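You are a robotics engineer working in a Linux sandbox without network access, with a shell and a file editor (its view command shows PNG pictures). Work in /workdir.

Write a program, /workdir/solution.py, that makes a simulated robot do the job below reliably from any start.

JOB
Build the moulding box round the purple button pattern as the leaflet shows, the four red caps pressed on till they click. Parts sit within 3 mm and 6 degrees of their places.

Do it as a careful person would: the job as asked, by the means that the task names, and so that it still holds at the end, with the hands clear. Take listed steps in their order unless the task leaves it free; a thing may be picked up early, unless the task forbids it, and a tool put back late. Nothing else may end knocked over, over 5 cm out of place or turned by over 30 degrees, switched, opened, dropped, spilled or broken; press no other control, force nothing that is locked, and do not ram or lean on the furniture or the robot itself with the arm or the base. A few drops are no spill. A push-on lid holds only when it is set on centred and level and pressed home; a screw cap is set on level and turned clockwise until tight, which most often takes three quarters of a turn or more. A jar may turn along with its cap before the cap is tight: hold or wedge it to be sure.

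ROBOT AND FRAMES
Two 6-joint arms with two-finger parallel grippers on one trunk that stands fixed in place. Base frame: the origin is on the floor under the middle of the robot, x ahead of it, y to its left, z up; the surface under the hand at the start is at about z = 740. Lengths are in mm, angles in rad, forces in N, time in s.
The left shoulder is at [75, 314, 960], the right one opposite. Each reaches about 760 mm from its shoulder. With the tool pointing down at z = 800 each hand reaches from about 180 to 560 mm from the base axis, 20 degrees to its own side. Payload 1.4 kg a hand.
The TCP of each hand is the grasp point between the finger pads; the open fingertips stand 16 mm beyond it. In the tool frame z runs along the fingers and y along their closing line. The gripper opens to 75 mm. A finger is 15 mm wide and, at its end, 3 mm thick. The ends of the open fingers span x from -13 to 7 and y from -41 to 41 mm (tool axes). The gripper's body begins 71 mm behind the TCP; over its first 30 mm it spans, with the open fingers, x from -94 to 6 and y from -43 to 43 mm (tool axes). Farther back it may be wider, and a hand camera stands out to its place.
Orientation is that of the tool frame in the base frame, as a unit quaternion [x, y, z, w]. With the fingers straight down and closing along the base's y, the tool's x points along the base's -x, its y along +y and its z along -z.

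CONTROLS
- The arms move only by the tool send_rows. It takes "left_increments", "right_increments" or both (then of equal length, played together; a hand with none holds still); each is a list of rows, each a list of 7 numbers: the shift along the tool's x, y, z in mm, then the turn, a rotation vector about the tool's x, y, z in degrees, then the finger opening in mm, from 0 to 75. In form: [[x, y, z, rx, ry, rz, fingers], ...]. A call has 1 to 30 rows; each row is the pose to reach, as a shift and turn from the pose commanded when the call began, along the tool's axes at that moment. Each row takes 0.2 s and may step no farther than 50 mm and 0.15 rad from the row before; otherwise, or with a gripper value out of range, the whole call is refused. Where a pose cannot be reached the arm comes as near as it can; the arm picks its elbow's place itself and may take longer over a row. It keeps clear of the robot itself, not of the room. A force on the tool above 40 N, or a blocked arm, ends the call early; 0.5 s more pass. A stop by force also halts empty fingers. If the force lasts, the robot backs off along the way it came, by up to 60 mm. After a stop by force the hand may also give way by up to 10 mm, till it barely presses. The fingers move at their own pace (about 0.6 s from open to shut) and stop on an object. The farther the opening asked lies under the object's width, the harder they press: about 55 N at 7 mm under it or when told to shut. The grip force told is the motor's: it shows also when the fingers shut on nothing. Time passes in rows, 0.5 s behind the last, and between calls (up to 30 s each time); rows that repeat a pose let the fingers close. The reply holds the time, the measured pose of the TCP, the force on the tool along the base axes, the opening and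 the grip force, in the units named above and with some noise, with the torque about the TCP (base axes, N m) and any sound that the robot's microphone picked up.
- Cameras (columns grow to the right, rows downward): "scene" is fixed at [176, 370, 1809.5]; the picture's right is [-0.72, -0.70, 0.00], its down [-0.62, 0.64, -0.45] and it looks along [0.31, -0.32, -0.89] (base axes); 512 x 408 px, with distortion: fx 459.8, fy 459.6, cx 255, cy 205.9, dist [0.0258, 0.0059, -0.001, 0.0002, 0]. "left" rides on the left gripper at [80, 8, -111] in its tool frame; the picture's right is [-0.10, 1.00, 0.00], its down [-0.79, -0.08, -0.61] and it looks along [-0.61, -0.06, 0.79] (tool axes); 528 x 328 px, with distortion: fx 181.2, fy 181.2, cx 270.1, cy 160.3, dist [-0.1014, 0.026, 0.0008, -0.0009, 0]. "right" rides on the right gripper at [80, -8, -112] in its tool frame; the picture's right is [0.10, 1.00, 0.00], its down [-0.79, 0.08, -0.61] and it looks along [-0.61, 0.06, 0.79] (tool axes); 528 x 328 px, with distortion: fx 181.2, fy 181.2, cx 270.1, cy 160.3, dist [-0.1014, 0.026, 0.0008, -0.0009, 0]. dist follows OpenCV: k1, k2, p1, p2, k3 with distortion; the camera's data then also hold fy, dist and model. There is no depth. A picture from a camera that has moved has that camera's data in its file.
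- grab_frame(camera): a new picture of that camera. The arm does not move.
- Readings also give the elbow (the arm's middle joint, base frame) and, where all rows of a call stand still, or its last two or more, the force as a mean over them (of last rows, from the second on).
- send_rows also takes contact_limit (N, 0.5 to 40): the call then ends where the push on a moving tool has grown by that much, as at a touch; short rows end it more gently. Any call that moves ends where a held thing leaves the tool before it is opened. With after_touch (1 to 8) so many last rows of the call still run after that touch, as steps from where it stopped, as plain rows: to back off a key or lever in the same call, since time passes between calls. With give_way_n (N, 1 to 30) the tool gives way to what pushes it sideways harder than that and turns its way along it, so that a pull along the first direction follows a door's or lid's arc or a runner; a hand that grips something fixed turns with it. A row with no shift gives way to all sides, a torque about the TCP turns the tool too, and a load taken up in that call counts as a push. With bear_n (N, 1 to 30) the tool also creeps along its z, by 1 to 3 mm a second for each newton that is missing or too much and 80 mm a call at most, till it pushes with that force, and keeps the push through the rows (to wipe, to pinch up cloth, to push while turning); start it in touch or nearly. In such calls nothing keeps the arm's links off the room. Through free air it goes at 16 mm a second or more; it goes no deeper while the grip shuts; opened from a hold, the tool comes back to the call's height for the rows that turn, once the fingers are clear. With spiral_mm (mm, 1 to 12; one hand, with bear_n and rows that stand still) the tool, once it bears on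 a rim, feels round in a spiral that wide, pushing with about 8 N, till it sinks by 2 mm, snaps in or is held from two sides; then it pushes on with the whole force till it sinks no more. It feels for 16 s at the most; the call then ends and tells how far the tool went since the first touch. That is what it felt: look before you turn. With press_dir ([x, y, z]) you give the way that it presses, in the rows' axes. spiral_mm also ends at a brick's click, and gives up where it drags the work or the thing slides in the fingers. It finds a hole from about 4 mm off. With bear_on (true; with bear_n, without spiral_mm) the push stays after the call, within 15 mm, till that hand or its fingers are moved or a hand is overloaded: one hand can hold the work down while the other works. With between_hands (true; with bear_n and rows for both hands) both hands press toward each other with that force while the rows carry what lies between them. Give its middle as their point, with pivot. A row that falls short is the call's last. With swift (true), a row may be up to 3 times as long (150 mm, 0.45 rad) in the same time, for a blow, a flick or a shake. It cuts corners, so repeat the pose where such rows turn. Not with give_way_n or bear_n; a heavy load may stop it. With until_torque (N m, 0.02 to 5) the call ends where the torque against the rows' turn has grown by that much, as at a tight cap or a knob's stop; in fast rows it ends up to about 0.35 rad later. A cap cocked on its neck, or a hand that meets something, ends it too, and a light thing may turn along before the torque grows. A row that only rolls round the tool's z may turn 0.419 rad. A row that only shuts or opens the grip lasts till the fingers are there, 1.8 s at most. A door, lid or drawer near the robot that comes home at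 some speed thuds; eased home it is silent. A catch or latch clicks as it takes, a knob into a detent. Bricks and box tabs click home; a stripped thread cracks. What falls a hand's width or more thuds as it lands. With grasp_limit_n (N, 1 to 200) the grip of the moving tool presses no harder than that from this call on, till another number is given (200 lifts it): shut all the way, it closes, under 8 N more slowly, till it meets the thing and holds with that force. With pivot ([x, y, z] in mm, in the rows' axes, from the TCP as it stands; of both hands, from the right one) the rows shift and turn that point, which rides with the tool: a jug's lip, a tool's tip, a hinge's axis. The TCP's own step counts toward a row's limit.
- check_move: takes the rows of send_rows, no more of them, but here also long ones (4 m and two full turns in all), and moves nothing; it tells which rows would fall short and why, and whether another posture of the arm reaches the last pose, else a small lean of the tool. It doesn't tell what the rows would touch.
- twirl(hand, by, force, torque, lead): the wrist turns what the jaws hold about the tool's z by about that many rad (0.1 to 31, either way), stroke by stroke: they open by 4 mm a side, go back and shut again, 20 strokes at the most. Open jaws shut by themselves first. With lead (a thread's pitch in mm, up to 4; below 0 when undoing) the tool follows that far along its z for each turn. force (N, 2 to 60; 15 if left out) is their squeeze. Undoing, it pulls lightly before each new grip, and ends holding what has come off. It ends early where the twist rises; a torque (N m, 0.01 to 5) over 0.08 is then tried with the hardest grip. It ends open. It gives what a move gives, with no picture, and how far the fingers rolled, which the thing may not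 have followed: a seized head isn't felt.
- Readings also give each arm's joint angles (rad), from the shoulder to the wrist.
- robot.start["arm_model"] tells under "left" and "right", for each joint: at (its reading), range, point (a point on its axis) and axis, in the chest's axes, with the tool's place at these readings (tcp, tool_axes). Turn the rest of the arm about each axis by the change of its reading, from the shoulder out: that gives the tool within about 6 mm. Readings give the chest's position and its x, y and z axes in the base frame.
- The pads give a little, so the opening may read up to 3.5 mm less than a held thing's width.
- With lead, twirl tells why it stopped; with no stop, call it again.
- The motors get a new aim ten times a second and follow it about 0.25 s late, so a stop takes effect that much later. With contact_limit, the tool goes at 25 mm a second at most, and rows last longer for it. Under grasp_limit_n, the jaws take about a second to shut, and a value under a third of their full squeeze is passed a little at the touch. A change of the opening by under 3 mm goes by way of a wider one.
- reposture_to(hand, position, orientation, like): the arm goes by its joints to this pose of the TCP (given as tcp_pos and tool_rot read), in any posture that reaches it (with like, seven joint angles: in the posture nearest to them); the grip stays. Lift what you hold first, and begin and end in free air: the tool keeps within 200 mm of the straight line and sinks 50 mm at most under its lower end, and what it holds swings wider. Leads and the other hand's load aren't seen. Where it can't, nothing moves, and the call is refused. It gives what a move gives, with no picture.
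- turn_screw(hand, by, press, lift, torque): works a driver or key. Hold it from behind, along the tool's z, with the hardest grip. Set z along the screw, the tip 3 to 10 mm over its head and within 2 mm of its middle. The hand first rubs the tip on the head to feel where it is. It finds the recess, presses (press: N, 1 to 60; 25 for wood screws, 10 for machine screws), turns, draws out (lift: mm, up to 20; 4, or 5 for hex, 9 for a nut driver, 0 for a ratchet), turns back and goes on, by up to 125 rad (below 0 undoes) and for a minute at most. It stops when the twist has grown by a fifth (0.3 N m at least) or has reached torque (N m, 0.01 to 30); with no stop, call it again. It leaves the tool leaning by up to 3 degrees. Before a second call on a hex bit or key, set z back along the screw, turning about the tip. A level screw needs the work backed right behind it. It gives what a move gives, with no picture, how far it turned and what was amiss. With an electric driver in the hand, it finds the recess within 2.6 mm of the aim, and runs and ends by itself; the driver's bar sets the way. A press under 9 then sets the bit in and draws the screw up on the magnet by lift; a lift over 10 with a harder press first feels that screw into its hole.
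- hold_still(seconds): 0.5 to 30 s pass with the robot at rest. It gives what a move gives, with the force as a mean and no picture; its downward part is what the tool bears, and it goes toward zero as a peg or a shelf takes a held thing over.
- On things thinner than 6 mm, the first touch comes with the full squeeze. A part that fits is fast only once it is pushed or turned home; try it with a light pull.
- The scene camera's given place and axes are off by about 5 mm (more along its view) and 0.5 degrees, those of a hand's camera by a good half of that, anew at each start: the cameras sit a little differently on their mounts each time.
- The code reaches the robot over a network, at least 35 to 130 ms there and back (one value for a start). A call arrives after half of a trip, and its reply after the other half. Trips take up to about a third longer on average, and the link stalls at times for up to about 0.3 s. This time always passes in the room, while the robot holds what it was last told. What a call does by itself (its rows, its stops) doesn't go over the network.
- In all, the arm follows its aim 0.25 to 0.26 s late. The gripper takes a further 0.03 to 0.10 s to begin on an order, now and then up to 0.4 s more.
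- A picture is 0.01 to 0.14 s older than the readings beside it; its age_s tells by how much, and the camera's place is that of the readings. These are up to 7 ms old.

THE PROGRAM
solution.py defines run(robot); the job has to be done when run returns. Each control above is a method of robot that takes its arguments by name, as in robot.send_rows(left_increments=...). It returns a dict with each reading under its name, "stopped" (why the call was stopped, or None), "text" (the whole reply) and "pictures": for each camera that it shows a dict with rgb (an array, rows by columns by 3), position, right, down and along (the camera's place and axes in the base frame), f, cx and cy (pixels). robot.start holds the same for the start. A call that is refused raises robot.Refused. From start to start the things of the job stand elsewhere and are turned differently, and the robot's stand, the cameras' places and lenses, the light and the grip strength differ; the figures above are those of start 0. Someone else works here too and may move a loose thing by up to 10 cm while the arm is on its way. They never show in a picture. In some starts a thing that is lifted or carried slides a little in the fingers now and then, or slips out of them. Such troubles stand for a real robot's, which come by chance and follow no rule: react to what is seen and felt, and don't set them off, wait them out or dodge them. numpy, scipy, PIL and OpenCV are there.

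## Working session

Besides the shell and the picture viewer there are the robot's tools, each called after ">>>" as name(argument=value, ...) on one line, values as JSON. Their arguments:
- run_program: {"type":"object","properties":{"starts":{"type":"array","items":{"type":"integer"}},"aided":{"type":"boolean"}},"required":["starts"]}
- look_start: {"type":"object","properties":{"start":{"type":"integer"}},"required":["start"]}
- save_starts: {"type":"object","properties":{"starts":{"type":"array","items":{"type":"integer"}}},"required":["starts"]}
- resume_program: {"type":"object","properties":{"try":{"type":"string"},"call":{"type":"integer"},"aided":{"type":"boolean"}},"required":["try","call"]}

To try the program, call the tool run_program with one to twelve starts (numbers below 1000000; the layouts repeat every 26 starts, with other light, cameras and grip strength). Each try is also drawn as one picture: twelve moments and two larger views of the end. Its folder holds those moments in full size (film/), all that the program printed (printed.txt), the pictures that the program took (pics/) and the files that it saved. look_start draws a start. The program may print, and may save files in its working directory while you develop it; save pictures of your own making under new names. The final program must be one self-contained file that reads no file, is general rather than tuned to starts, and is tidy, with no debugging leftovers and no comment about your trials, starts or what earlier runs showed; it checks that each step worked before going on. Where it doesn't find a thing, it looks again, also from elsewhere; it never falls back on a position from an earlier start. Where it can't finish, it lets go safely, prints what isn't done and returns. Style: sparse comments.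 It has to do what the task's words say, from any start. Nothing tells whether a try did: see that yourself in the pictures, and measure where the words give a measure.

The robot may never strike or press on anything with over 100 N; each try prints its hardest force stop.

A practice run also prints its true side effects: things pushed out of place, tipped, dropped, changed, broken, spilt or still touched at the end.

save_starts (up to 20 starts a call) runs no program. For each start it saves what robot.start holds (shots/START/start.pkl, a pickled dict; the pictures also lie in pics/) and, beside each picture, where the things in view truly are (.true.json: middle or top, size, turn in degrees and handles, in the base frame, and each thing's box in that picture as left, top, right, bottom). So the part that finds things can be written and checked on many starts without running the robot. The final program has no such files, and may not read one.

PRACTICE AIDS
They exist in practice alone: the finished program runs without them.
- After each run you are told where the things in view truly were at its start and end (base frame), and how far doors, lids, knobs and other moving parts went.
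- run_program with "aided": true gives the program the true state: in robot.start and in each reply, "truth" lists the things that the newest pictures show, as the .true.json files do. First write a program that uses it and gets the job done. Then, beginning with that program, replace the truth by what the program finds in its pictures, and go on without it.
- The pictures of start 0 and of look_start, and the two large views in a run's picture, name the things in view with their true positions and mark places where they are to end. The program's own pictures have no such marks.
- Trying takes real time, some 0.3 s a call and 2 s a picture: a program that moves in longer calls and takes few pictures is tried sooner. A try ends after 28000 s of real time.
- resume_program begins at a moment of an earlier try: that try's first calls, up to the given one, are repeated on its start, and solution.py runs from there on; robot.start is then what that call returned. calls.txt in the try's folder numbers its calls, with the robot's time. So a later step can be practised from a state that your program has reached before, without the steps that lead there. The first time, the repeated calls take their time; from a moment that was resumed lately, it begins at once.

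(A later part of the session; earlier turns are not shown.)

```bash
cd /workdir; cat src/9_job.py
```

```text
# ---------------------------------------------------------------- the job

STEPS = ([("pattern", frame((0, 0, POCKET), turn(Z, -90)))]
         + [("cone", frame((x, y, PLATE))) for x, y in PEGS]
         + [("notched wall", frame((x, 0, PLATE), turn(Z, 90))) for x in (52, -52)]
         + [("short wall", frame((0, y, PLATE))) for y in (-68, 68)]
         + [("cap", frame((x, y, POST))) for x, y in POSTS]
         + [("bridge", frame((0, 0, PLATE + NOTCH - 4.6))), ("pin", frame((0, 0, POCKET + 16)))])
# Where to feel for a seat: mm along and across the camera's line of sight, and degrees about the vertical.
PECKS = {True: [(0, 0, 0), (0, 0, 0), (1.5, 0, 0), (-1.5, 0, 0), (0, 1.2, 0), (0, -1.2, 0)],
         False: [(0, 0, 0), (0, 0.8, 0), (0, -0.8, 0), (0, 0, 0.9), (0, 0, -0.9), (1.7, 0, 0), (-1.7, 0, 0)]}


def tolerances(shift, degrees):
    return np.r_[np.ones(3) * shift, np.ones(3) * np.radians(degrees)]


def squeezed(kind, in_hand, grasp):
    """The part's pose in the tool's frame once the jaws have centred and aligned it."""
    axis = unit(in_hand[1, :3] * [1, 1, 0]) if kind.round else grasp[:3, 1]
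    centre = apply(in_hand @ grasp, PINCH)
    return pivoted(centre, np.r_[0, -centre[1], 0, rotvec(swing(in_hand[:3, :3] @ axis, Y))]) @ in_hand


def gripped(kind, in_hand, width):
    """Whether jaws so wide can hold the part in this pose: they reach it, and the hand isn't in it."""
    hand = apply(inverse(in_hand), hand_points(round(width + 6))[0])
    return kind.padded(inverse(in_hand), width, 1) > 0 and kind.shape.clearance(hand, 9).min() > -1


def misfit(kind, pose, seat):
    """How far a part is from its seat: sideways and upward in mm, and in degrees."""
    offset = apply(pose, kind.middle) - apply(seat, kind.middle)
    turned = min(norm(gap(pose, seat @ spin)[3:]) for spin in kind.spins)
    return np.array([norm(offset[:2]), offset[2], angle(pose[:3, 2], Z) if kind.round else math.degrees(turned)])


def apart(a, b, points):
    """How far the points lie from each other at most under two poses."""
    return np.linalg.norm(apply(a, points) - apply(b, points), axis=1).max()


class Job(Cell):
    def roomy(self, arm, tool, width, ground, extras):
        """The widest of these openings at which the fingers have room."""
        openings = [min(width + extra, 75) for extra in extras]
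        return next((w for w in openings if room_cost(arm, tool[None], w, ground)[0] < 1), openings[-1])

    def gauge(self, arm, picture):
        """Measure how the held part sits between the jaws, and whether it has slid in them."""
        kind, tool, R = arm.held.kind, picture.tool, twice(picture.tool[:3, :3])
        body, firm = Body(kind.shape, tool @ arm.anchor, True), 0.4 if kind.round else 0.8
        view = (picture, [body], self.bench.bodies() + picture.robot[:1])

        def fit(shift, degrees, slide=0 * Z, *searches):
            slide = np.r_[slide @ tool[:3, :3] * [1, 0, 1], 0, 0, 0]
            spread = spread_of((shift, 0.25, shift), (firm, degrees, firm)) + np.outer(slide, slide)
            return Fit([view], apply(tool, PINCH), R @ spread @ R.T, (3, 2, 2), searches)

        best = fit(0.7, 0.6)
        note('gauge', best.quality, best.support, best.count, deg(best.nudge))  #dbg
        if best.support < 0.85:
            options = [fit(1.5, 5, 4 * Z, NARROW), fit(5, 14, 8 * Z, WIDE, NARROW)]
            if best.support < 0.6 and not kind.round:
                options.append(fit(1.5, 3, 12 * body.pose[:3, 0], WIDE, NARROW))
            slid = max(options, key=lambda option: option.support)
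            note('  wide', slid.quality, slid.support, slid.count, deg(slid.nudge))  #dbg
            in_hand = inverse(tool) @ slid.motion @ body.pose
            clear = slid.support > max(best.support + 0.1, 0.65) and slid.quality > 0.55
            if clear and gripped(kind, in_hand, arm.held_width) and slid.refutes(best):
                note('SLID', deg(slid.nudge))  #dbg
                best, arm.anchor = slid, in_hand
        if best.quality > 0.55:
            arm.in_hand = inverse(tool) @ best.motion @ body.pose
        keep(picture, arm, self.bench)  #dbg

    def fetch(self, route):
        """Take the route's part. The arm that holds it, or None if things have turned out to lie otherwise."""
        part, kind, bench = route.part, route.kind, self.bench
        _, arm, planned, index = route.first_grasp()
        (grasp, width, _, slant), expected = (column[index] for column in route.grasps), part.pose
        twisted = not kind.round and abs(planned[:3, 1] @ np.cross((expected @ grasp)[:3, 1], Z)) > 0.25
        opening = 75 if twisted else self.roomy(arm, planned, width, route.ground, (18, 14, 10, 7))
        tips = apply(planned, hand_points(round(opening))[0])[:, 2].min()
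        rise = max(apply(expected, kind.points)[:, 2].max() - tips + 14, 20)
        note('FETCH', kind.name, arm.side, _, part.middle, 'lean', angle(planned[:3, 2], -Z), 'opening', opening, 'rise', rise)  #dbg
        if not self.move(arm, shifted(planned, rise * Z), opening):
            arm.barred.append((planned, 30))
            return None
        picture = self.look(arm)
        if picture.fitted:
            bench.review(picture)
        if not part.sure or not bench.locate(part, picture):
            arm.barred.append((planned, 2))
            part.sure = False
            return None

        def aim():
            return part.pose @ inverse(expected) @ planned if apart(part.pose, expected, kind.points) < 6 else None

        tool, tolerance, off = aim(), tolerances(1.5, 2.5) if slant > 5 else tolerances(1.1, 1.5), np.inf
        if tool is None:
            return None
        arm.settle(shifted(tool, rise * Z), PINCH, tolerances((2.5, 2.5, 6), 4), tries=2)
        for _ in range(3 * arm.lower(tool, -2.5, pace=6)):
            arm.settle(tool, PINCH, tolerance, tries=6)
            tool = aim() if bench.locate(part, self.look(arm), 1.5) else None
            off = np.inf if tool is None else np.abs(arm.errors(tool, PINCH, tolerance)[0]).max()
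            if off < 1.3 or tool is None:
                break
        if off < 2.5:
            arm.rest(0)
            arm.send([arm.command])
        note('shut', off, arm.opening, width)  #dbg
        if not arm.grips(width):
            arm.barred.append((planned, 4))
            part.sure = False
            arm.rest(opening)
            arm.follow(arm.column(arm.tool(), rise))
            return None
        arm.held, arm.held_width, part.relief = part, width, part.relief if part.upright else ()
        arm.in_hand = squeezed(kind, inverse(arm.tool()) @ part.pose, grasp)
        bench.parts.remove(part)
        picture = self.look(arm, touching=True)
        arm.in_hand = arm.anchor = squeezed(kind, inverse(picture.tool) @ part.pose, grasp)
        self.gauge(arm, picture)
        arm.follow(arm.column(arm.tool(), 30))
        self.gauge(arm, self.look(arm))
        return arm

    def hand_over(self, giver, tool, grasp, width):
        """Hold the part out for the other arm to take with this grasp. The arm that then holds it."""
        taker, part, kind = self.other(giver), giver.held, giver.held.kind
        note('HANDOVER', giver.side, width)  #dbg
        self.move(giver, tool)
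        giver.rest()
        picture = self.look(giver)
        self.gauge(giver, picture)
        offered, off = Part(kind, picture.tool @ giver.in_hand), np.inf
        if taker.travel(offered.pose @ grasp @ frame(-60 * Z), self.bench.ground(), width + 20):
            for back, searches in ((25, (NARROW,)), (0, ()), (0, ())):
                picture = self.look(taker)
                others = self.bench.bodies() + picture.robot + giver.bodies()[:1]
                self.bench.measure(offered, [(picture, others)], spread_of(2, 1), searches)
                goal = offered.pose @ grasp @ frame(-back * Z)
                if norm(gap(goal, taker.tool())[:3]) > 8 and not taker.slide(goal):
                    break
                off = taker.settle(goal, PINCH, tolerances(1.2, 2), tries=5) + back
        if off < 3:
            taker.rest(0)
            taker.send([taker.command])
        note('shut', off, taker.opening, width)  #dbg
        holder, other = (taker, giver) if taker.grips(width) else (giver, taker)
        if holder is taker:
            taker.in_hand = taker.anchor = squeezed(kind, inverse(taker.tool()) @ offered.pose, grasp)
            taker.held, taker.held_width, giver.held = part, width, None
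        else:
            giver.barred.append((tool, 6))
        other.rest(other.opening + 12 if holder is taker else width + 20)
        other.slide(other.tool() @ frame(-50 * Z))
        self.park(other)
        holder.synced = False
        self.gauge(holder, self.look(holder))
        return holder

    def align(self, arm, goal, above, tolerance):
        """Hover with the held part where the shoulder will bring it to a pose. False if it can't get near."""
        for _ in range(4):
            self.gauge(arm, self.look(arm))
            tool, foot = goal @ inverse(arm.in_hand), arm.in_hand[:3, 3]
            error = arm.errors(tool, foot, tolerance, above)[0]
            note('ALIGN', deg(error * tolerance))  #dbg
            if np.abs(error).max() < 1.3:
                break
            if arm.settle(tool, foot, tolerance, above) > 8:
                return False
        return True

    def feel(self, arm, mouth):
        """How far the held part is off a pose, sideways and below it, while it may be touching."""
        arm.rest()
        picture = self.look(arm, touching=True)
        self.gauge(arm, picture)
        off = gap(picture.tool @ arm.in_hand, mouth)
        note('FEEL', deg(off), 'read', gap(arm.tool() @ arm.in_hand, mouth)[:3])  #dbg
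        return norm(off[:2]), -off[2]

    def press_on(self, arm, mouth):
        """Press a cap till it clicks. Without a click, a light pull tells whether it is fast."""
        for force in range(8, 25, 4):
            if not arm.snapped:
                arm.press(arm.in_hand[:3, 3], [force - 3, force])
        arm.rest()
        if not arm.snapped:
            arm.follow(arm.column(arm.tool(), 9), gently=True)
        return arm.snapped or self.feel(arm, mouth)[1] > 4

    def sink(self, arm, goal):
        """Let a part that has entered its seat down as far as the goal."""
        arm.lower(goal @ inverse(arm.in_hand), 3)
        for _ in range(3):
            if self.feel(arm, goal)[1] > -2:
                break
            arm.wiggle(arm.in_hand[:3, 3], 8)

    def insert(self, arm, goal, depth):
        """Let the held part into an opening that begins so far above the goal. False if it didn't go in."""
        kind, mouth, planned = arm.held.kind, shifted(goal, depth * Z), arm.in_hand
        tolerance = tolerances((0.35, 0.35, 4.5), (2.5, 2.5, 20) if kind.round else (1.5, 1.5, 0.3))
        along = unit((goal @ inverse(planned) @ arm.mount - goal)[:3, 3] * [1, 1, 0])
        arm.snapped = False
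        for a, b, twist in PECKS[kind.round]:
            if apart(inverse(arm.in_hand), inverse(planned), BULK) > 14:
                return False
            aim = nudged(mouth, np.r_[a * along + b * np.cross(Z, along), math.radians(twist) * Z])
            arm.lower(shifted(aim, 7 * Z) @ inverse(arm.in_hand))
            if not self.align(arm, aim, 7, tolerance):
                break
            foot = arm.in_hand[:3, 3]
            arm.plunge(foot, apply(arm.tool(), foot)[2] - mouth[2, 3] + min(depth, 7) + 1)
            note('PECK', a, b, twist, 'read', gap(arm.tool() @ arm.in_hand, mouth)[:3])  #dbg
            if mouth[2, 3] - apply(arm.tool(), foot)[2] < min(depth - 0.5, 5.5):
                arm.wiggle(foot, 6)
            aside, sunk = self.feel(arm, mouth)
            if arm.snapped or aside < 3.5 and sunk > min(depth - 1.8, 3.8):
                if depth > 8:
                    self.sink(arm, goal)
                if kind.name != "cap" or self.press_on(arm, mouth):
                    return True
            arm.follow(arm.column(arm.tool(), 15 + max(sunk, 0)), gently=True)
        arm.barred.append((goal @ inverse(planned), 5))
        return False

    def set_down(self, arm, goal):
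        self.align(arm, shifted(goal, 10 * Z), 4, tolerances((1, 1, 4), (1.5, 1.5, 5)))
        arm.lower(goal @ inverse(arm.in_hand), 2)

    def let_go(self, arm):
        part, tool = arm.held, arm.tool()
        opening = self.roomy(arm, tool, arm.held_width, self.bench.ground(), (14, 10, 7, 5))
        part.put(tool @ arm.in_hand)
        arm.held = None
        self.bench.parts.append(part)
        arm.rest(opening)
        arm.follow(arm.column(arm.tool(), 40), gently=True)

    def deliver(self, arm, route):
        """Bring the held part to its seat, or to where it is to wait."""
        part, kind = route.part, route.kind
        for attempt in itertools.count():
            cost, tool, final = route.release(arm, inverse(arm.in_hand), arm.held_width)
            if cost > Route.DEAR and not kind.round and attempt < 4:
                passed, *meeting = route.handover(arm, inverse(arm.in_hand), arm.held_width)
                if passed < cost:
                    arm = self.hand_over(arm, *meeting)
                    continue
            goal = tool @ arm.in_hand
            rim = route.seat[2, 3] + kind.entry if final else -np.inf if racked(kind, goal) is None else RAIL
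            depth = max(rim - apply(goal, kind.points)[:, 2].min(), 0)
            note('DELIVER', final, goal[:3, 3], 'tilt', angle(goal[:3, 2], Z), 'lean', angle(tool[:3, 2], -Z), 'depth', depth)  #dbg
            planned = arm.in_hand
            arrived = self.move(arm, shifted(tool, (depth + 18) * Z))
            self.gauge(arm, self.look(arm))
            if not arrived:
                arm.barred.append((tool, 30))
            if attempt < 6 and (not arrived or apart(inverse(arm.in_hand), inverse(planned), BULK) > 14):
                continue
            if depth == 0 or attempt > 6:
                self.set_down(arm, goal)
                break
            if self.insert(arm, goal, depth):
                break
            if final and apart(inverse(arm.in_hand), inverse(planned), BULK) < 14:
                route = Route(self.arms, part, route.ground, route.seat, regrasp=True)
        self.let_go(arm)
        if final:
            self.check(arm, part, route.seat)
        else:
            part.pose = settled(kind, part.pose, self.bench.ground(part))
            part.sure = self.bench.locate(part, self.look(arm))

    def check(self, arm, part, seat):
        """Count the part as seated if the hand's camera shows it so."""
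        kind, bench, released = part.kind, self.bench, part.pose
        nominal = min((seat @ spin for spin in kind.spins), key=lambda T: norm(gap(T, released)[3:]))
        pictures = [self.look(arm)]
        for second in (False, True):
            sightings, options = [bench.sighting(part, picture) for picture in pictures], []
            for start, searches in ((nominal, ()), (nominal, (NARROW,)), (released, (NARROW,))):
                part.pose = start
                fit = bench.measure(part, sightings, spread_of((1, 1, 3), 3), searches)
                options.append((fit.quality + fit.support + 0.12 * (not searches), len(options), part.pose, fit))
            part.pose, fit = max(options)[2:]
            bench.read_relief(part, pictures[-1])
            off = misfit(kind, part.pose, seat)
            note('CHECK', kind.name, fit.quality, fit.support, fit.count, off, deg(fit.nudge), np.array([o[0] for o in options]))  #dbg
            good = (np.abs(off) < (2.3, 2.0, 5 if kind.round else 3.5)).all()
            if good and fit.quality > 0.55 and fit.support > 0.5 or arm.snapped and kind.name == "cap":
                part.seat, part.pose = seat, part.pose if good else nominal
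                return
            if not second:
                pictures += filter(None, [self.view(arm, apply(seat, kind.middle), 200, part, unlike=pictures)])
        note('UNSEATED')  #dbg
        if fit.quality > 0.6:
            part.sightings, part.sure = sightings, True

    def loose(self, name):
        """The loose parts of a kind, looked for afresh if none is known."""
        parts = [part for part in self.bench.parts if part.kind.name == name and part.seat is None]
        if any(part.pose is None for part in self.bench.parts):
            self.bench.discover([self.overview()])
        if all(part.pose is None for part in parts):
            self.search(parts[0])
        if all(part.pose is None for part in parts):
            raise Trouble(f"no loose {name} was found")
        return [part for part in parts if part.pose is not None]

    def recover(self):
        """Find the part that has slipped out of the fingers."""
        for arm in self.arms:
            if arm.held:
                part, place, arm.held = Part(arm.held.kind, fell=True), apply(arm.tool(), PINCH), None
                note('DROPPED', part.kind.name, place)  #dbg
                self.bench.parts.append(part)
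                arm.follow(arm.column(arm.tool(), 40))
                self.search(part, place)
                if part.pose is not None:
                    self.study(part)

    def dislodge(self, part):
        """Look anew at a part that no grasp gets at; if that hasn't helped, push it with the shut fingers first."""
        shove = best_shove(self.arms, part, self.bench.ground(part)) if part.sure and part.leniency else None
        part.leniency = 1.5 if shove else min(part.leniency + 1.5 * part.sure, 4)
        if shove:
            arm, tools, pose = shove
            note('SHOVE', arm.side, part.middle, '->', apply(pose, part.kind.middle), tools[0][:3, 3], tools[-1][:3, 3], 'lean', angle(tools[0][:3, 2], -Z))  #dbg
            if self.move(arm, shifted(tools[0], 25 * Z), 0):
                self.look(arm)
                arm.settle(shifted(tools[0], 25 * Z), PINCH, tolerances((2, 2, 6), 4), tries=3)
                arm.lower(tools[0])
                self.look(arm, touching=True)
                arm.settle(tools[0], PINCH, tolerances((2.5, 2.5, 1), 4), tries=4)
                arm.slide(tools[-1])
                arm.slide(shifted(tools[-2], 8 * Z))
                arm.follow(arm.column(arm.tool(), 30))
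                part.put(None)
                self.search(part, apply(pose, part.kind.middle))
        if part.pose is not None:
            self.study(part)

    def filled(self, seat):
        return any(part.seat is seat for part in self.bench.parts)

    def fill(self, name, seat):
        for arm in self.arms:
            arm.barred.clear()
        for attempt in range(24):
            parts = self.loose(name)
            parts = [part for part in parts if part.fell and over_base(part.middle, 50)] or parts
            route = next_route(self.arms, self.bench, parts, seat)
            try:
                if route is None:
                    note('NO ROUTE', parts[0].middle)  #dbg
                    self.dislodge(parts[attempt % len(parts)])
                elif not route.part.sure:
                    self.study(route.part)
                elif arm := self.fetch(route):
                    self.deliver(arm, route)
            except Dropped:
                self.recover()
            if self.filled(seat):
                return
        raise Trouble(f"the {name} would not go into its place")

    def inspect(self):
        """Look at the finished box from both sides; what shows out of its place no longer counts as seated."""
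        pictures = list(filter(None, [self.view(arm, (0, 0, 45), 230, width=75) for arm in self.arms]))
        for part in self.bench.standing() if pictures else ():
            fit = self.bench.measure(part, [self.bench.sighting(part, p) for p in pictures], spread_of((1, 1, 1.5), 2))
            off = misfit(part.kind, part.pose, part.seat)
            pro, con = sum(self.bench.shows(picture, part) for picture in pictures)
            note('INSPECT', part.kind.name, fit.quality, fit.count, off, pro, con)  #dbg
            shifted_since = fit.quality > 0.6 and fit.count > 30 and (np.abs(off) > (4.5, 3.5, 12)).any()
            if shifted_since or con > 0.6 and con > 3 * pro:
                part.seat = None

    def build(self):
        self.orient()
        self.survey()
        for name, seat in STEPS:
            note('=====', name); checkpoint(self)  #dbg
            self.fill(name, seat)
        self.inspect()

    def leave(self):
        """Put down what is still held, and take both hands out of the way."""
        for arm in self.arms:
            if arm.held:
                try:
                    self.deliver(arm, Route(self.arms, arm.held, self.bench.ground()))
                except Dropped:
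                    arm.held = None
        for arm in self.arms if self.scene_pose is not None else ():
            self.park(arm)


@logged  #dbg
def run(robot):
    job = Job(robot)
    for stage in (job.build, job.leave):
        try:
            stage()
        except Exception as error:
            note(traceback.format_exc())  #dbg
            print("Stopped:", error)
    missing = [name for name, seat in STEPS if not job.filled(seat)]
    print("Not done: " + ", ".join(missing) if missing else "The moulding box is built.")
```

```bash
cd /workdir; cat src/8_plan.py
```

```text
# ---------------------------------------------------------------- planning

BULK = np.array([(0, 0, 0), (-94, 0, -65), (95, 0, -100), (-41, -85, -166), (-41, 85, -166), (-125, 0, -166)], float)
CHEST = (885, 930), (183, 130)  # at two heights, how far ahead of the robot's middle the hand must stay


def rocked(tools, pivots, ways, slants=1.0):
    """Each tool pose raised, turned across and about its closing line and twisted, in each way: ways x poses."""
    closing = tools[..., :3, 1]
    rises, rolls, pitches, twists = (np.reshape(column, (-1,) + (1,) * closing.ndim) for column in np.transpose(ways))
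    vectors = np.radians(rolls * slants * unit(np.cross(Z, closing)) + pitches * closing)
    R = Rotation.from_rotvec((twists * Z + 0 * closing).reshape(-1, 3), True) * Rotation.from_rotvec(vectors.reshape(-1, 3))
    R = R.as_matrix().reshape(vectors.shape + (3,))
    motions = np.zeros(vectors.shape[:-1] + (4, 4))
    motions[..., :3, :3], motions[..., 3, 3] = R, 1
    motions[..., :3, 3] = pivots - (R @ pivots[..., None])[..., 0] + rises * Z
    return motions @ tools


def reach_cost(arm, tools, rise, leniency=0.0, fussy=0.3, slope=0.45):
    """What speaks against these tool poses and those just above them; infinite out of reach."""
    cost = np.full(tools.shape[:-2], np.inf)
    usable = (tools[..., 2, 2] < -0.3) & (np.abs(tools[..., 2, 1]) < slope)
    low = tools[usable]
    high = low.copy()
    high[:, 2, 3] += np.broadcast_to(rise, usable.shape)[usable]
    q = arm.rough_joints(low)
    slack = np.minimum(arm.kin.slack(q), arm.kin.slack(arm.rough_joints(high)) + 0.02) + leniency
    cost[usable] = np.where(slack > 0.08, (np.maximum(0.22 - slack, 0) / 0.07) ** 2, np.inf) + 3 * (1 + low[:, 2, 2])
    cost[usable] += fussy * (np.maximum(1.15 - q[:, 2], 0) / 0.25) ** 2
    bulk = placed(inverse(arm.calibration.stand) @ low, BULK)
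    ahead = (bulk[..., 0] - np.interp(bulk[..., 2], *CHEST)).min(1)
    cost[usable] += np.where(ahead > 0, np.maximum(15 - ahead, 0) / 6, np.inf)
    for pose, penalty in arm.barred:
        near = np.linalg.norm(placed(low, BULK) - apply(pose, BULK), axis=-1).max(1) < 45
        cost[usable] += np.where(near, penalty, 0)
    return cost


def tightness(room):
    return np.where(room > 0, 2.5 * np.exp(-np.abs(room) / 1.5), np.inf)


def room_cost(arm, tools, opening, ground, leniency=0.0):
    hand, needed = hand_points(round(opening))
    rooms = []
    for some in np.array_split(tools, 1 + len(tools) // 100):
        points = placed(some, hand)
        near_robot = (apply(inverse(arm.calibration.stand), points)[..., 0] < 130) & (points[..., 2] < 50)
        rooms.append((np.where(near_robot, -9, ground.clearance(points)) - needed).min(-1))
    return tightness(np.concatenate(rooms) + leniency)


def sight_line(arm):
    return PINCH + (arm.mount[:3, 3] - PINCH) * np.linspace(0.15, 0.75, 12)[:, None]


def sight_cost(arm, tools, ground):
    """What speaks against poses at which something stands between the camera and the fingertips."""
    return 3 * np.clip(1 - ground.clearance(placed(tools, sight_line(arm))).min(-1) / 8, 0, 1.5)


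def cheapest(arm, tools, cost, openings, ground, leniency=0.0):
    """Of several tool poses for each grasp (ways x grasps), the best one that has room, and its cost."""
    tools, cost = tools.reshape(-1, len(openings), 4, 4), cost.reshape(-1, len(openings))
    finite = np.isfinite(cost)
    tried = finite & (cost.argsort(0).argsort(0) < 2000 // max(finite.any(0).sum(), 1) + 3)
    total = np.full(cost.shape, np.inf)
    for opening in np.unique(openings):
        some = tried & (openings == opening)
        total[some] = cost[some] + room_cost(arm, tools[some], opening, ground, leniency)
    total[tried] += sight_cost(arm, tools[tried], ground)
    return tools[total.argmin(0), np.arange(len(openings))], total.min(0)


def takings(arm, part, choice, ground, twists=(0,)):
    """For each grasp, the tool pose that takes the part where it lies, and the cost.

    With a twist the jaws, wide open, stand across the part at that angle and turn it as they shut.
    """
    kind, (grasps, widths, costs, slants) = part.kind, choice
    tools = (part.pose @ kind.spins[:None if kind.round else 1])[:, None] @ grasps
    ways = np.array(list(itertools.product([0], [0] if kind.round else np.linspace(-1, 1, 9), [0], twists)))
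    tools = rocked(tools, tools[..., :3, :3] @ PINCH + tools[..., :3, 3], ways, slants[:, None])
    shares, twisted = np.abs(ways.T[[1, 3], :, None, None])
    aslant = (shares * slants) ** 2 * 3 / np.maximum(slants, 8) ** 2 + shares * slants / 8 + twisted / 15
    cost = reach_cost(arm, tools, 25, part.leniency / 100) + aslant + 4 * tools[..., 2, 1] ** 2 + costs
    if any(twists):
        cost[..., np.abs(grasps[:, 0, 1]) > 0.5] = np.inf
        return cheapest(arm, tools, cost, 0 * widths + 75, Ground([part.body()], ground), part.leniency / 2)
    return cheapest(arm, tools, cost, widths + 7, ground, part.leniency)


def seatings(arm, kind, seat, grasps, widths, ground, leniency=0.0):
    """For each grasp, the tool pose at which the part is let go in its seat, and the cost."""
    ways, costs = kind.lets * [1.0, 1, 1, 0], kind.lets[:, 3, None, None]
    ways[:, 0] += np.abs(kind.points[:, 1]).max() * np.sin(np.radians(np.hypot(ways[:, 1], ways[:, 2])))
    tools = rocked((seat @ kind.spins)[:, None] @ grasps, seat[:3, 3], ways)
    cost = reach_cost(arm, tools, (kind.entry + 5 - kind.lets[:, 0])[:, None, None], leniency / 30, 1.0)
    too_flat = (np.maximum(tools[..., 2, 2] + 0.62, 0) / 0.06) ** 2
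    return cheapest(arm, tools, 1.5 * cost + costs + too_flat, widths + 4, ground, leniency)


def set_downs(kind, ground, stands):
    """Poses in which a part can be left to wait, their costs, and for each the poses that it then counts as."""
    spots = np.array(list(itertools.product(range(-170, 101, 15), range(-340, 341, 15), [0])))
    around = np.array([turn(Z, a) @ X * r for a in range(0, 360, 12) for r in np.linspace(0, kind.radius + 12, 9)])
    near, far = (ground.height.ravel()[ground.cells(spots[:, None] + around * s)] for s in (1, 1 + 45 / kind.radius))
    taken = (np.abs(near) > 0.5).mean(1)
    free, crowding, chosen = taken == taken.min(), (far > 10).mean(1) + 20 * taken, []
    for i in np.argsort(crowding + RNG.random(len(spots)) / 50):
        if free[i] and all(norm(spots[i] - spots[k]) > 55 for k in chosen):
            chosen.append(i)
    flat = Ground([Body(Shape([box((-99, 99), (-99, 99), (TABLE, 0), "board")]))])
    rests = [(np.eye(4), {"pin": 4, "short wall": 6, "notched wall": 6}.get(kind.name, 0), 0)]
    if kind.round:
        lying = angle(settled(kind, frame(R=turn(Y, -90)) @ frame(-kind.middle), flat)[:3, 2], Z)
        tilts = [(-lying, 2, 1)] + [(-14, 1.5, 0), (14, 1.5, 0)] * (kind.name != "pin")
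        tilts += [(-lying - 12, 6, 1)] * (kind.name == "cap" and not stands)
        rests += [(dropped(kind, frame(R=turn(Y, tilt)), flat), cost, ends_as) for tilt, cost, ends_as in tilts]
    elif kind.name in RACKS or not stands:
        for axis, tilt in itertools.product([X] if kind.name in RACKS else [X, Y], (-90, 90)):
            rests.append((dropped(kind, frame(R=turn(axis, tilt)) @ frame(-kind.middle), flat), 9, len(rests)))
    options = []
    for i in chosen[:20]:
        first = len(options)
        for (pose, cost, ends_as), k in itertools.product(rests, range(24)):
            alike = first + 24 * ends_as + (np.arange(24) if kind.round and ends_as == 0 else np.full(24, k))
            options.append((frame(spots[i], turn(Z, 15 * k)) @ pose, cost + 6 * crowding[i], alike))
    for (x, half), y, yaw in itertools.product(RAILS, range(-90, 91, 15), (-90, 90)) if kind.name in RACKS else ():
        pose, overlap = frame((x, RACK_Y + y, 0), turn(Z, yaw)), half + kind.points[:, 0].max() - abs(y)
        if overlap > 20 and ground.lift(apply(pose, kind.points * [1.1, 0, 1])) < 0.5:
            options.append((pose, abs(y) / 60, np.full(24, len(options))))
    return tuple(map(np.array, zip(*options)))


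def clear_of(kind, pose, points):
    return (kind.shape.clearance(apply(inverse(pose), points), 9) > 7).all()


def meetings(arm):
    """Tool poses, high over the near side of the bench, in which an arm can hold a part out to the other."""
    inward = -1 if arm.side == "left" else 1
    choices = itertools.product((390, 450), range(0, 121, 20), range(15, 61, 15), range(-180, 180, 15))
    return arm.calibration.stand @ np.array([frame((x, 0, 950), tool_down(inward * azimuth, lean, roll))
                                             for x, azimuth, lean, roll in choices])


def hands_apart(tools, openings, other_opening):
    """The room between a hand at the origin and others, while each comes in or draws back along its fingers."""
    shape = Shape(finger_solids(other_opening) + [PALM] + WRIST.solids)
    rooms = []
    for tool, opening in zip(tools, openings):
        points = apply(tool, hand_points(round(opening))[0][::3])
        rooms.append(shape.clearance(np.vstack([points, points - 30 * tool[:3, 2], points + 30 * Z]), 20).min())
    return np.array(rooms)


class Route:
    """The cheapest way to bring a part to its seat, with set-downs for a new grasp or the other arm if need be.

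    With no seat, any set-down that keeps clear of the given points will do. With regrasp, a set-down comes first.
    A fallen part that one hand can't stand up is passed to the other in the air.
    """

    HOP, DEAR = 6.0, 20.0

    def __init__(self, arms, part, ground, seat=None, keep_clear=np.zeros((0, 3)), regrasp=False):
        self.arms, self.part, self.kind, self.ground = arms, part, part.kind, ground
        self.seat, self.keep_clear, self.grasps = seat, keep_clear, self.kind.grasps
        self.regrasp = regrasp or self.kind.name == "pattern" and not part.upright
        self.astray = part.fell or over_base(part.middle) or not (part.upright or self.kind.round)
        if self.astray:
            spare = self.kind.spare_grasps
            costs = np.min([takings(arm, part, spare, ground)[1] for arm in arms], axis=0)
            some = np.argsort(costs + 4 * RNG.random(len(costs)))[:min(np.isfinite(costs).sum(), 150)]
            self.grasps = Grasps(*(np.concatenate([usual, more[some]]) for usual, more in zip(self.grasps, spare)))
        grasps, widths = self.grasps[:2]
        self.direct = np.array([np.inf * widths if seat is None else seatings(arm, self.kind, seat, grasps, widths, ground)[1]
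                                for arm in arms])

    def stops(self):
        """The set-down poses, the cost of going on from each, and the cost of going on with each arm and grasp."""
        kind, (grasps, widths, grip_costs, _) = self.kind, self.grasps
        poses, base, alike = set_downs(kind, self.ground, self.part.upright)
        table = np.full((len(self.arms), len(poses), len(grasps)), np.inf, np.float32)
        hands = [hand_points(round(width + 7)) for width in widths]
        for up in np.unique(poses[:, 2].round(3), axis=0):
            floor = tightness(np.array([(points @ (up @ g)[:3] + up @ g[:, 3] - needed).min()
                                        for g, (points, needed) in zip(grasps, hands)]))
            rows, columns = np.flatnonzero((poses[:, 2].round(3) == up).all(1)), np.flatnonzero(np.isfinite(floor))
            for (k, arm), some in itertools.product(enumerate(self.arms), np.array_split(rows, 8)):
                table[k][np.ix_(some, columns)] = reach_cost(arm, poses[some, None] @ grasps[columns], 25) + floor[columns]
        if self.seat is None:
            onward = np.where([clear_of(kind, pose, self.keep_clear) for pose in poses], base, np.inf)
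            return poses, onward, (table + onward[:, None]).min(1)
        via = np.inf
        for _ in range(3):
            onward = (table + (np.minimum(self.direct, via) + grip_costs)[:, None]).min((0, 2))[alike].min(1) + base + self.HOP
            via = (table + onward[:, None]).min(1)
        return poses, onward, via if self.regrasp else np.minimum(self.direct, via)

    def first_grasp(self, ground=None):
        """(cost, arm, tool pose, index of the grasp) with which to begin."""
        ground = ground or self.ground
        tools, costs = map(np.array, zip(*[takings(arm, self.part, self.grasps, ground) for arm in self.arms]))
        if (self.kind.name == "bridge" or self.part.fell and not self.kind.round) and (costs + self.direct).min() > 5:
            for k, arm in enumerate(self.arms):
                others, twisted = takings(arm, self.part, self.grasps, ground, (-40, -20, 20, 40))
                tools[k][twisted < costs[k]], costs[k] = others[twisted < costs[k]], np.minimum(costs[k], twisted)
        total = costs + self.direct
        if self.regrasp or total.min() > costs.min() + self.HOP + 2:
            total = costs + self.stops[2]
        cheap = np.argsort(costs, None)[:30:4] if self.astray and not self.kind.round else np.zeros(0, int)
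        for k, grasp in zip(*np.unravel_index(cheap, costs.shape)):
            if costs[k, grasp] + self.DEAR < total.min():
                passed = self.handover(self.arms[k], *(column[grasp] for column in self.grasps[:2]))[0]
                total[k, grasp] = min(total[k, grasp], costs[k, grasp] + passed)
        k, grasp = np.unravel_index(total.argmin(), total.shape)
        return total[k, grasp], self.arms[k], tools[k, grasp], grasp

    def release(self, arm, grasp, width):
        """(cost, tool pose, whether that is the seat) for the part as it is held."""
        best = (np.inf, self.part.pose @ grasp, False)
        if self.seat is not None and not self.regrasp:
            tools, costs = seatings(arm, self.kind, self.seat, grasp[None], np.array([width]), self.ground, 1.0)
            best = (costs[0], tools[0], True) if np.isfinite(costs[0]) else best
        if best[0] > self.HOP + 4:
            poses, onward, _ = self.stops
            spins = heading(grasp[:3, 1]) + np.array([-90, 90]) if self.kind.round else [0]
            tools = np.concatenate([poses @ frame(R=turn(Z, -spin)) @ grasp for spin in spins])
            cost = reach_cost(arm, tools, 25, 0.03) + np.tile(onward, len(spins))
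            some = np.argsort(cost)[:300]
            cost = cost[some] + room_cost(arm, tools[some], width + 7, self.ground, 1.0)
            if cost.min() < best[0] - 2:
                best = (cost.min(), tools[some[cost.argmin()]], False)
        return best

    def handover(self, giver, grasp, width):
        """(cost, the giver's tool pose, the other arm's grasp, its width) for passing on the part as it is held."""
        k, (grasps, widths, grip_costs, _) = int(giver is self.arms[0]), self.grasps
        others, onward = inverse(grasp) @ grasps, self.stops[2][k] + 2 * grip_costs
        usable = np.flatnonzero(np.isfinite(onward) & (others[:, 2, 2] < 0.55))
        room = hands_apart(others[usable], widths[usable] + 20, width + 12)
        usable, room = usable[room > 5], room[room > 5]
        tools = meetings(giver)
        cost = reach_cost(giver, tools, 0, slope=1)
        tools, cost = tools[cost < 5], cost[cost < 5]
        if not len(usable) or not len(tools):
            return np.inf, None, None, None
        takers = tools[:, None] @ others[usable]
        facing = np.sign(apply(self.arms[k].calibration.stand, self.arms[k].kin.base)[1] - tools[0, 1, 3])
        cost = cost[:, None] + reach_cost(self.arms[k], takers, 0, slope=1) + onward[usable] + (20 - room) / 5
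        cost[(takers[..., 1, 2] * facing > -0.15) | (tools[:, None, 1, 2] * facing < 0.15)] = np.inf
        i, j = np.unravel_index(cost.argmin(), cost.shape)
        return cost[i, j] + 2 * self.HOP, tools[i], grasps[usable[j]], widths[usable[j]]


def next_route(arms, bench, parts, seat):
    """The route to take next: that of a part astray on the base, of one for the seat, or of another that is in its way."""
    for part in bench.standing():
        if part.seat is None and over_base(part.middle):
            route = Route(arms, part, bench.ground(part), seat if part in parts else None, regrasp=True)
            if np.isfinite(route.first_grasp()[0]):
                return route
    options = []
    for part in parts:
        route = Route(arms, part, bench.ground(part), seat)
        options.append((route.first_grasp()[0], len(options), route))
    for _, _, route in options[:] if min(options)[0] > 9 else ():
        part = route.part
        near = [p for p in bench.standing(part) if p.seat is None and norm(p.middle - part.middle) < 130 + p.kind.radius]
        near = sorted(near, key=lambda p: norm(p.middle - part.middle) - p.kind.radius)[:4]
        for group in [*itertools.combinations(near, 1), *itertools.combinations(near[:3], 2)]:
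            if Route.HOP * len(group) + 2 > min(options)[0]:
                break
            cost, arm, tool, grasp = route.first_grasp(bench.ground(part, *group))
            cost += Route.HOP * len(group)
            if cost < min(options)[0]:
                hand = apply(tool, np.vstack([hand_points(round(route.grasps.widths[grasp] + 10))[0], sight_line(arm)]))
                if not any(clear_of(other.kind, other.pose, hand) for other in group):
                    asides = [Route(arms, other, bench.ground(other), None, hand) for other in group]
                    costs = [aside.first_grasp()[0] for aside in asides]
                    options.append((cost + sum(costs) / 2, len(options), asides[np.argmin(costs)]))
    return min(options)[2] if np.isfinite(min(options)[0]) else None


def shoved(part, point, step, ground):
    """The poses that a part goes through as a fingertip pushes it step by step, until it runs into something."""
    kind, poses = part.kind, [part.pose]
    limit = max(ground.lift(apply(part.pose, kind.points)), 0) + 3
    for at in point + np.arange(12)[:, None] * step:
        lever = np.cross(Z, at - apply(poses[-1], kind.middle))
        spin = lever @ step / (lever @ lever + 0.3 * kind.radius ** 2)
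        moved = [pivoted(at, np.r_[step, turned * Z]) @ poses[-1] for turned in (spin, 0)]
        moved = [pose for pose in moved if ground.lift(apply(pose, kind.points)) < limit]
        if not moved or angle(moved[0][:3, 0], part.pose[:3, 0]) > 45:
            break
        if (np.abs(apply(moved[0], kind.middle)) > np.maximum(np.abs(part.middle), (170, 340, 999))).any():
            break
        poses.append(moved[0])
    return poses


def stroke(arm, part, point, step, count, ground):
    """(cost, tool poses) for the shut fingers to come up to a point of the part and go on by so many steps at most."""
    hand, around = hand_points(0)[0], Ground([part.body()], ground)
    level = max(ground.height.ravel()[ground.cells(point - step * np.linspace(0, 2.5, 9)[:, None])].max() + 1.5, point[2] - 7)
    outward = heading(point - apply(arm.calibration.stand, arm.kin.base))
    choices = itertools.product((-30, 0, 30), range(0, 61, 10), range(-90, 91, 45))
    tools = np.array([frame(point, tool_down(outward + off, lean, roll)) for off, lean, roll in choices])
    tools = tools @ frame(-TIP_CORNERS.mean(0))
    tools[:, 2, 3] += level - placed(tools, hand)[..., 2].min(1)
    tools = np.array([frame(k * step) for k in range(-2, count + 1)])[:, None] @ tools
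    cost = reach_cost(arm, tools, 25, 0.03)
    cost[np.isfinite(cost)] += room_cost(arm, tools[np.isfinite(cost)], 0, ground, 0.5)
    cost[0] += room_cost(arm, tools[0], 0, around, 0.5)
    cost = np.maximum.accumulate(cost)
    length = np.isfinite(cost).any(1).sum()
    if length < 4 or level > around.height.ravel()[around.cells(point + step / 3)] - 2.5:
        return np.inf, []
    return cost[length - 1].min(), tools[:length, cost[length - 1].argmin()]


def best_shove(arms, part, ground):
    """(arm, tool poses, the part's likely pose) for pushing a part to where it can be grasped; None if it can't be pushed."""
    kind, points, options = part.kind, apply(part.pose, part.kind.points), []
    few = Grasps(*(column[::3] for column in kind.grasps))
    for degrees, share in itertools.product(range(0, 360, 45), [0.5] if kind.round else np.linspace(0.1, 0.9, 5)):
        way, across, _ = turn(Z, heading(part.pose[:3, 0]) + degrees).T
        line = (points @ across).min() + share * np.ptp(points @ across)
        point = points[np.argmin(points @ way + 2 * np.abs(points @ across - line))]
        poses = shoved(part, point, 8 * way, ground)
        cost, k, tools = min((cost, k, tools) for k, arm in enumerate(arms)
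                             for cost, tools in [stroke(arm, part, point, 8 * way, len(poses) - 1, ground)])
        if np.isfinite(cost):
            after = Part(kind, settled(kind, poses[len(tools) - 3], ground))
            cost += min(20, *(takings(arm, after, few, ground, twists)[1].min() for arm in arms for twists in ([0], [-35, 35])))
            options.append((cost + after.middle[0] / 15 - len(tools) / 3 + 4 * RNG.random(), len(options),
                            arms[k], tools, after.pose))
    return min(options)[2:] if options else None
```

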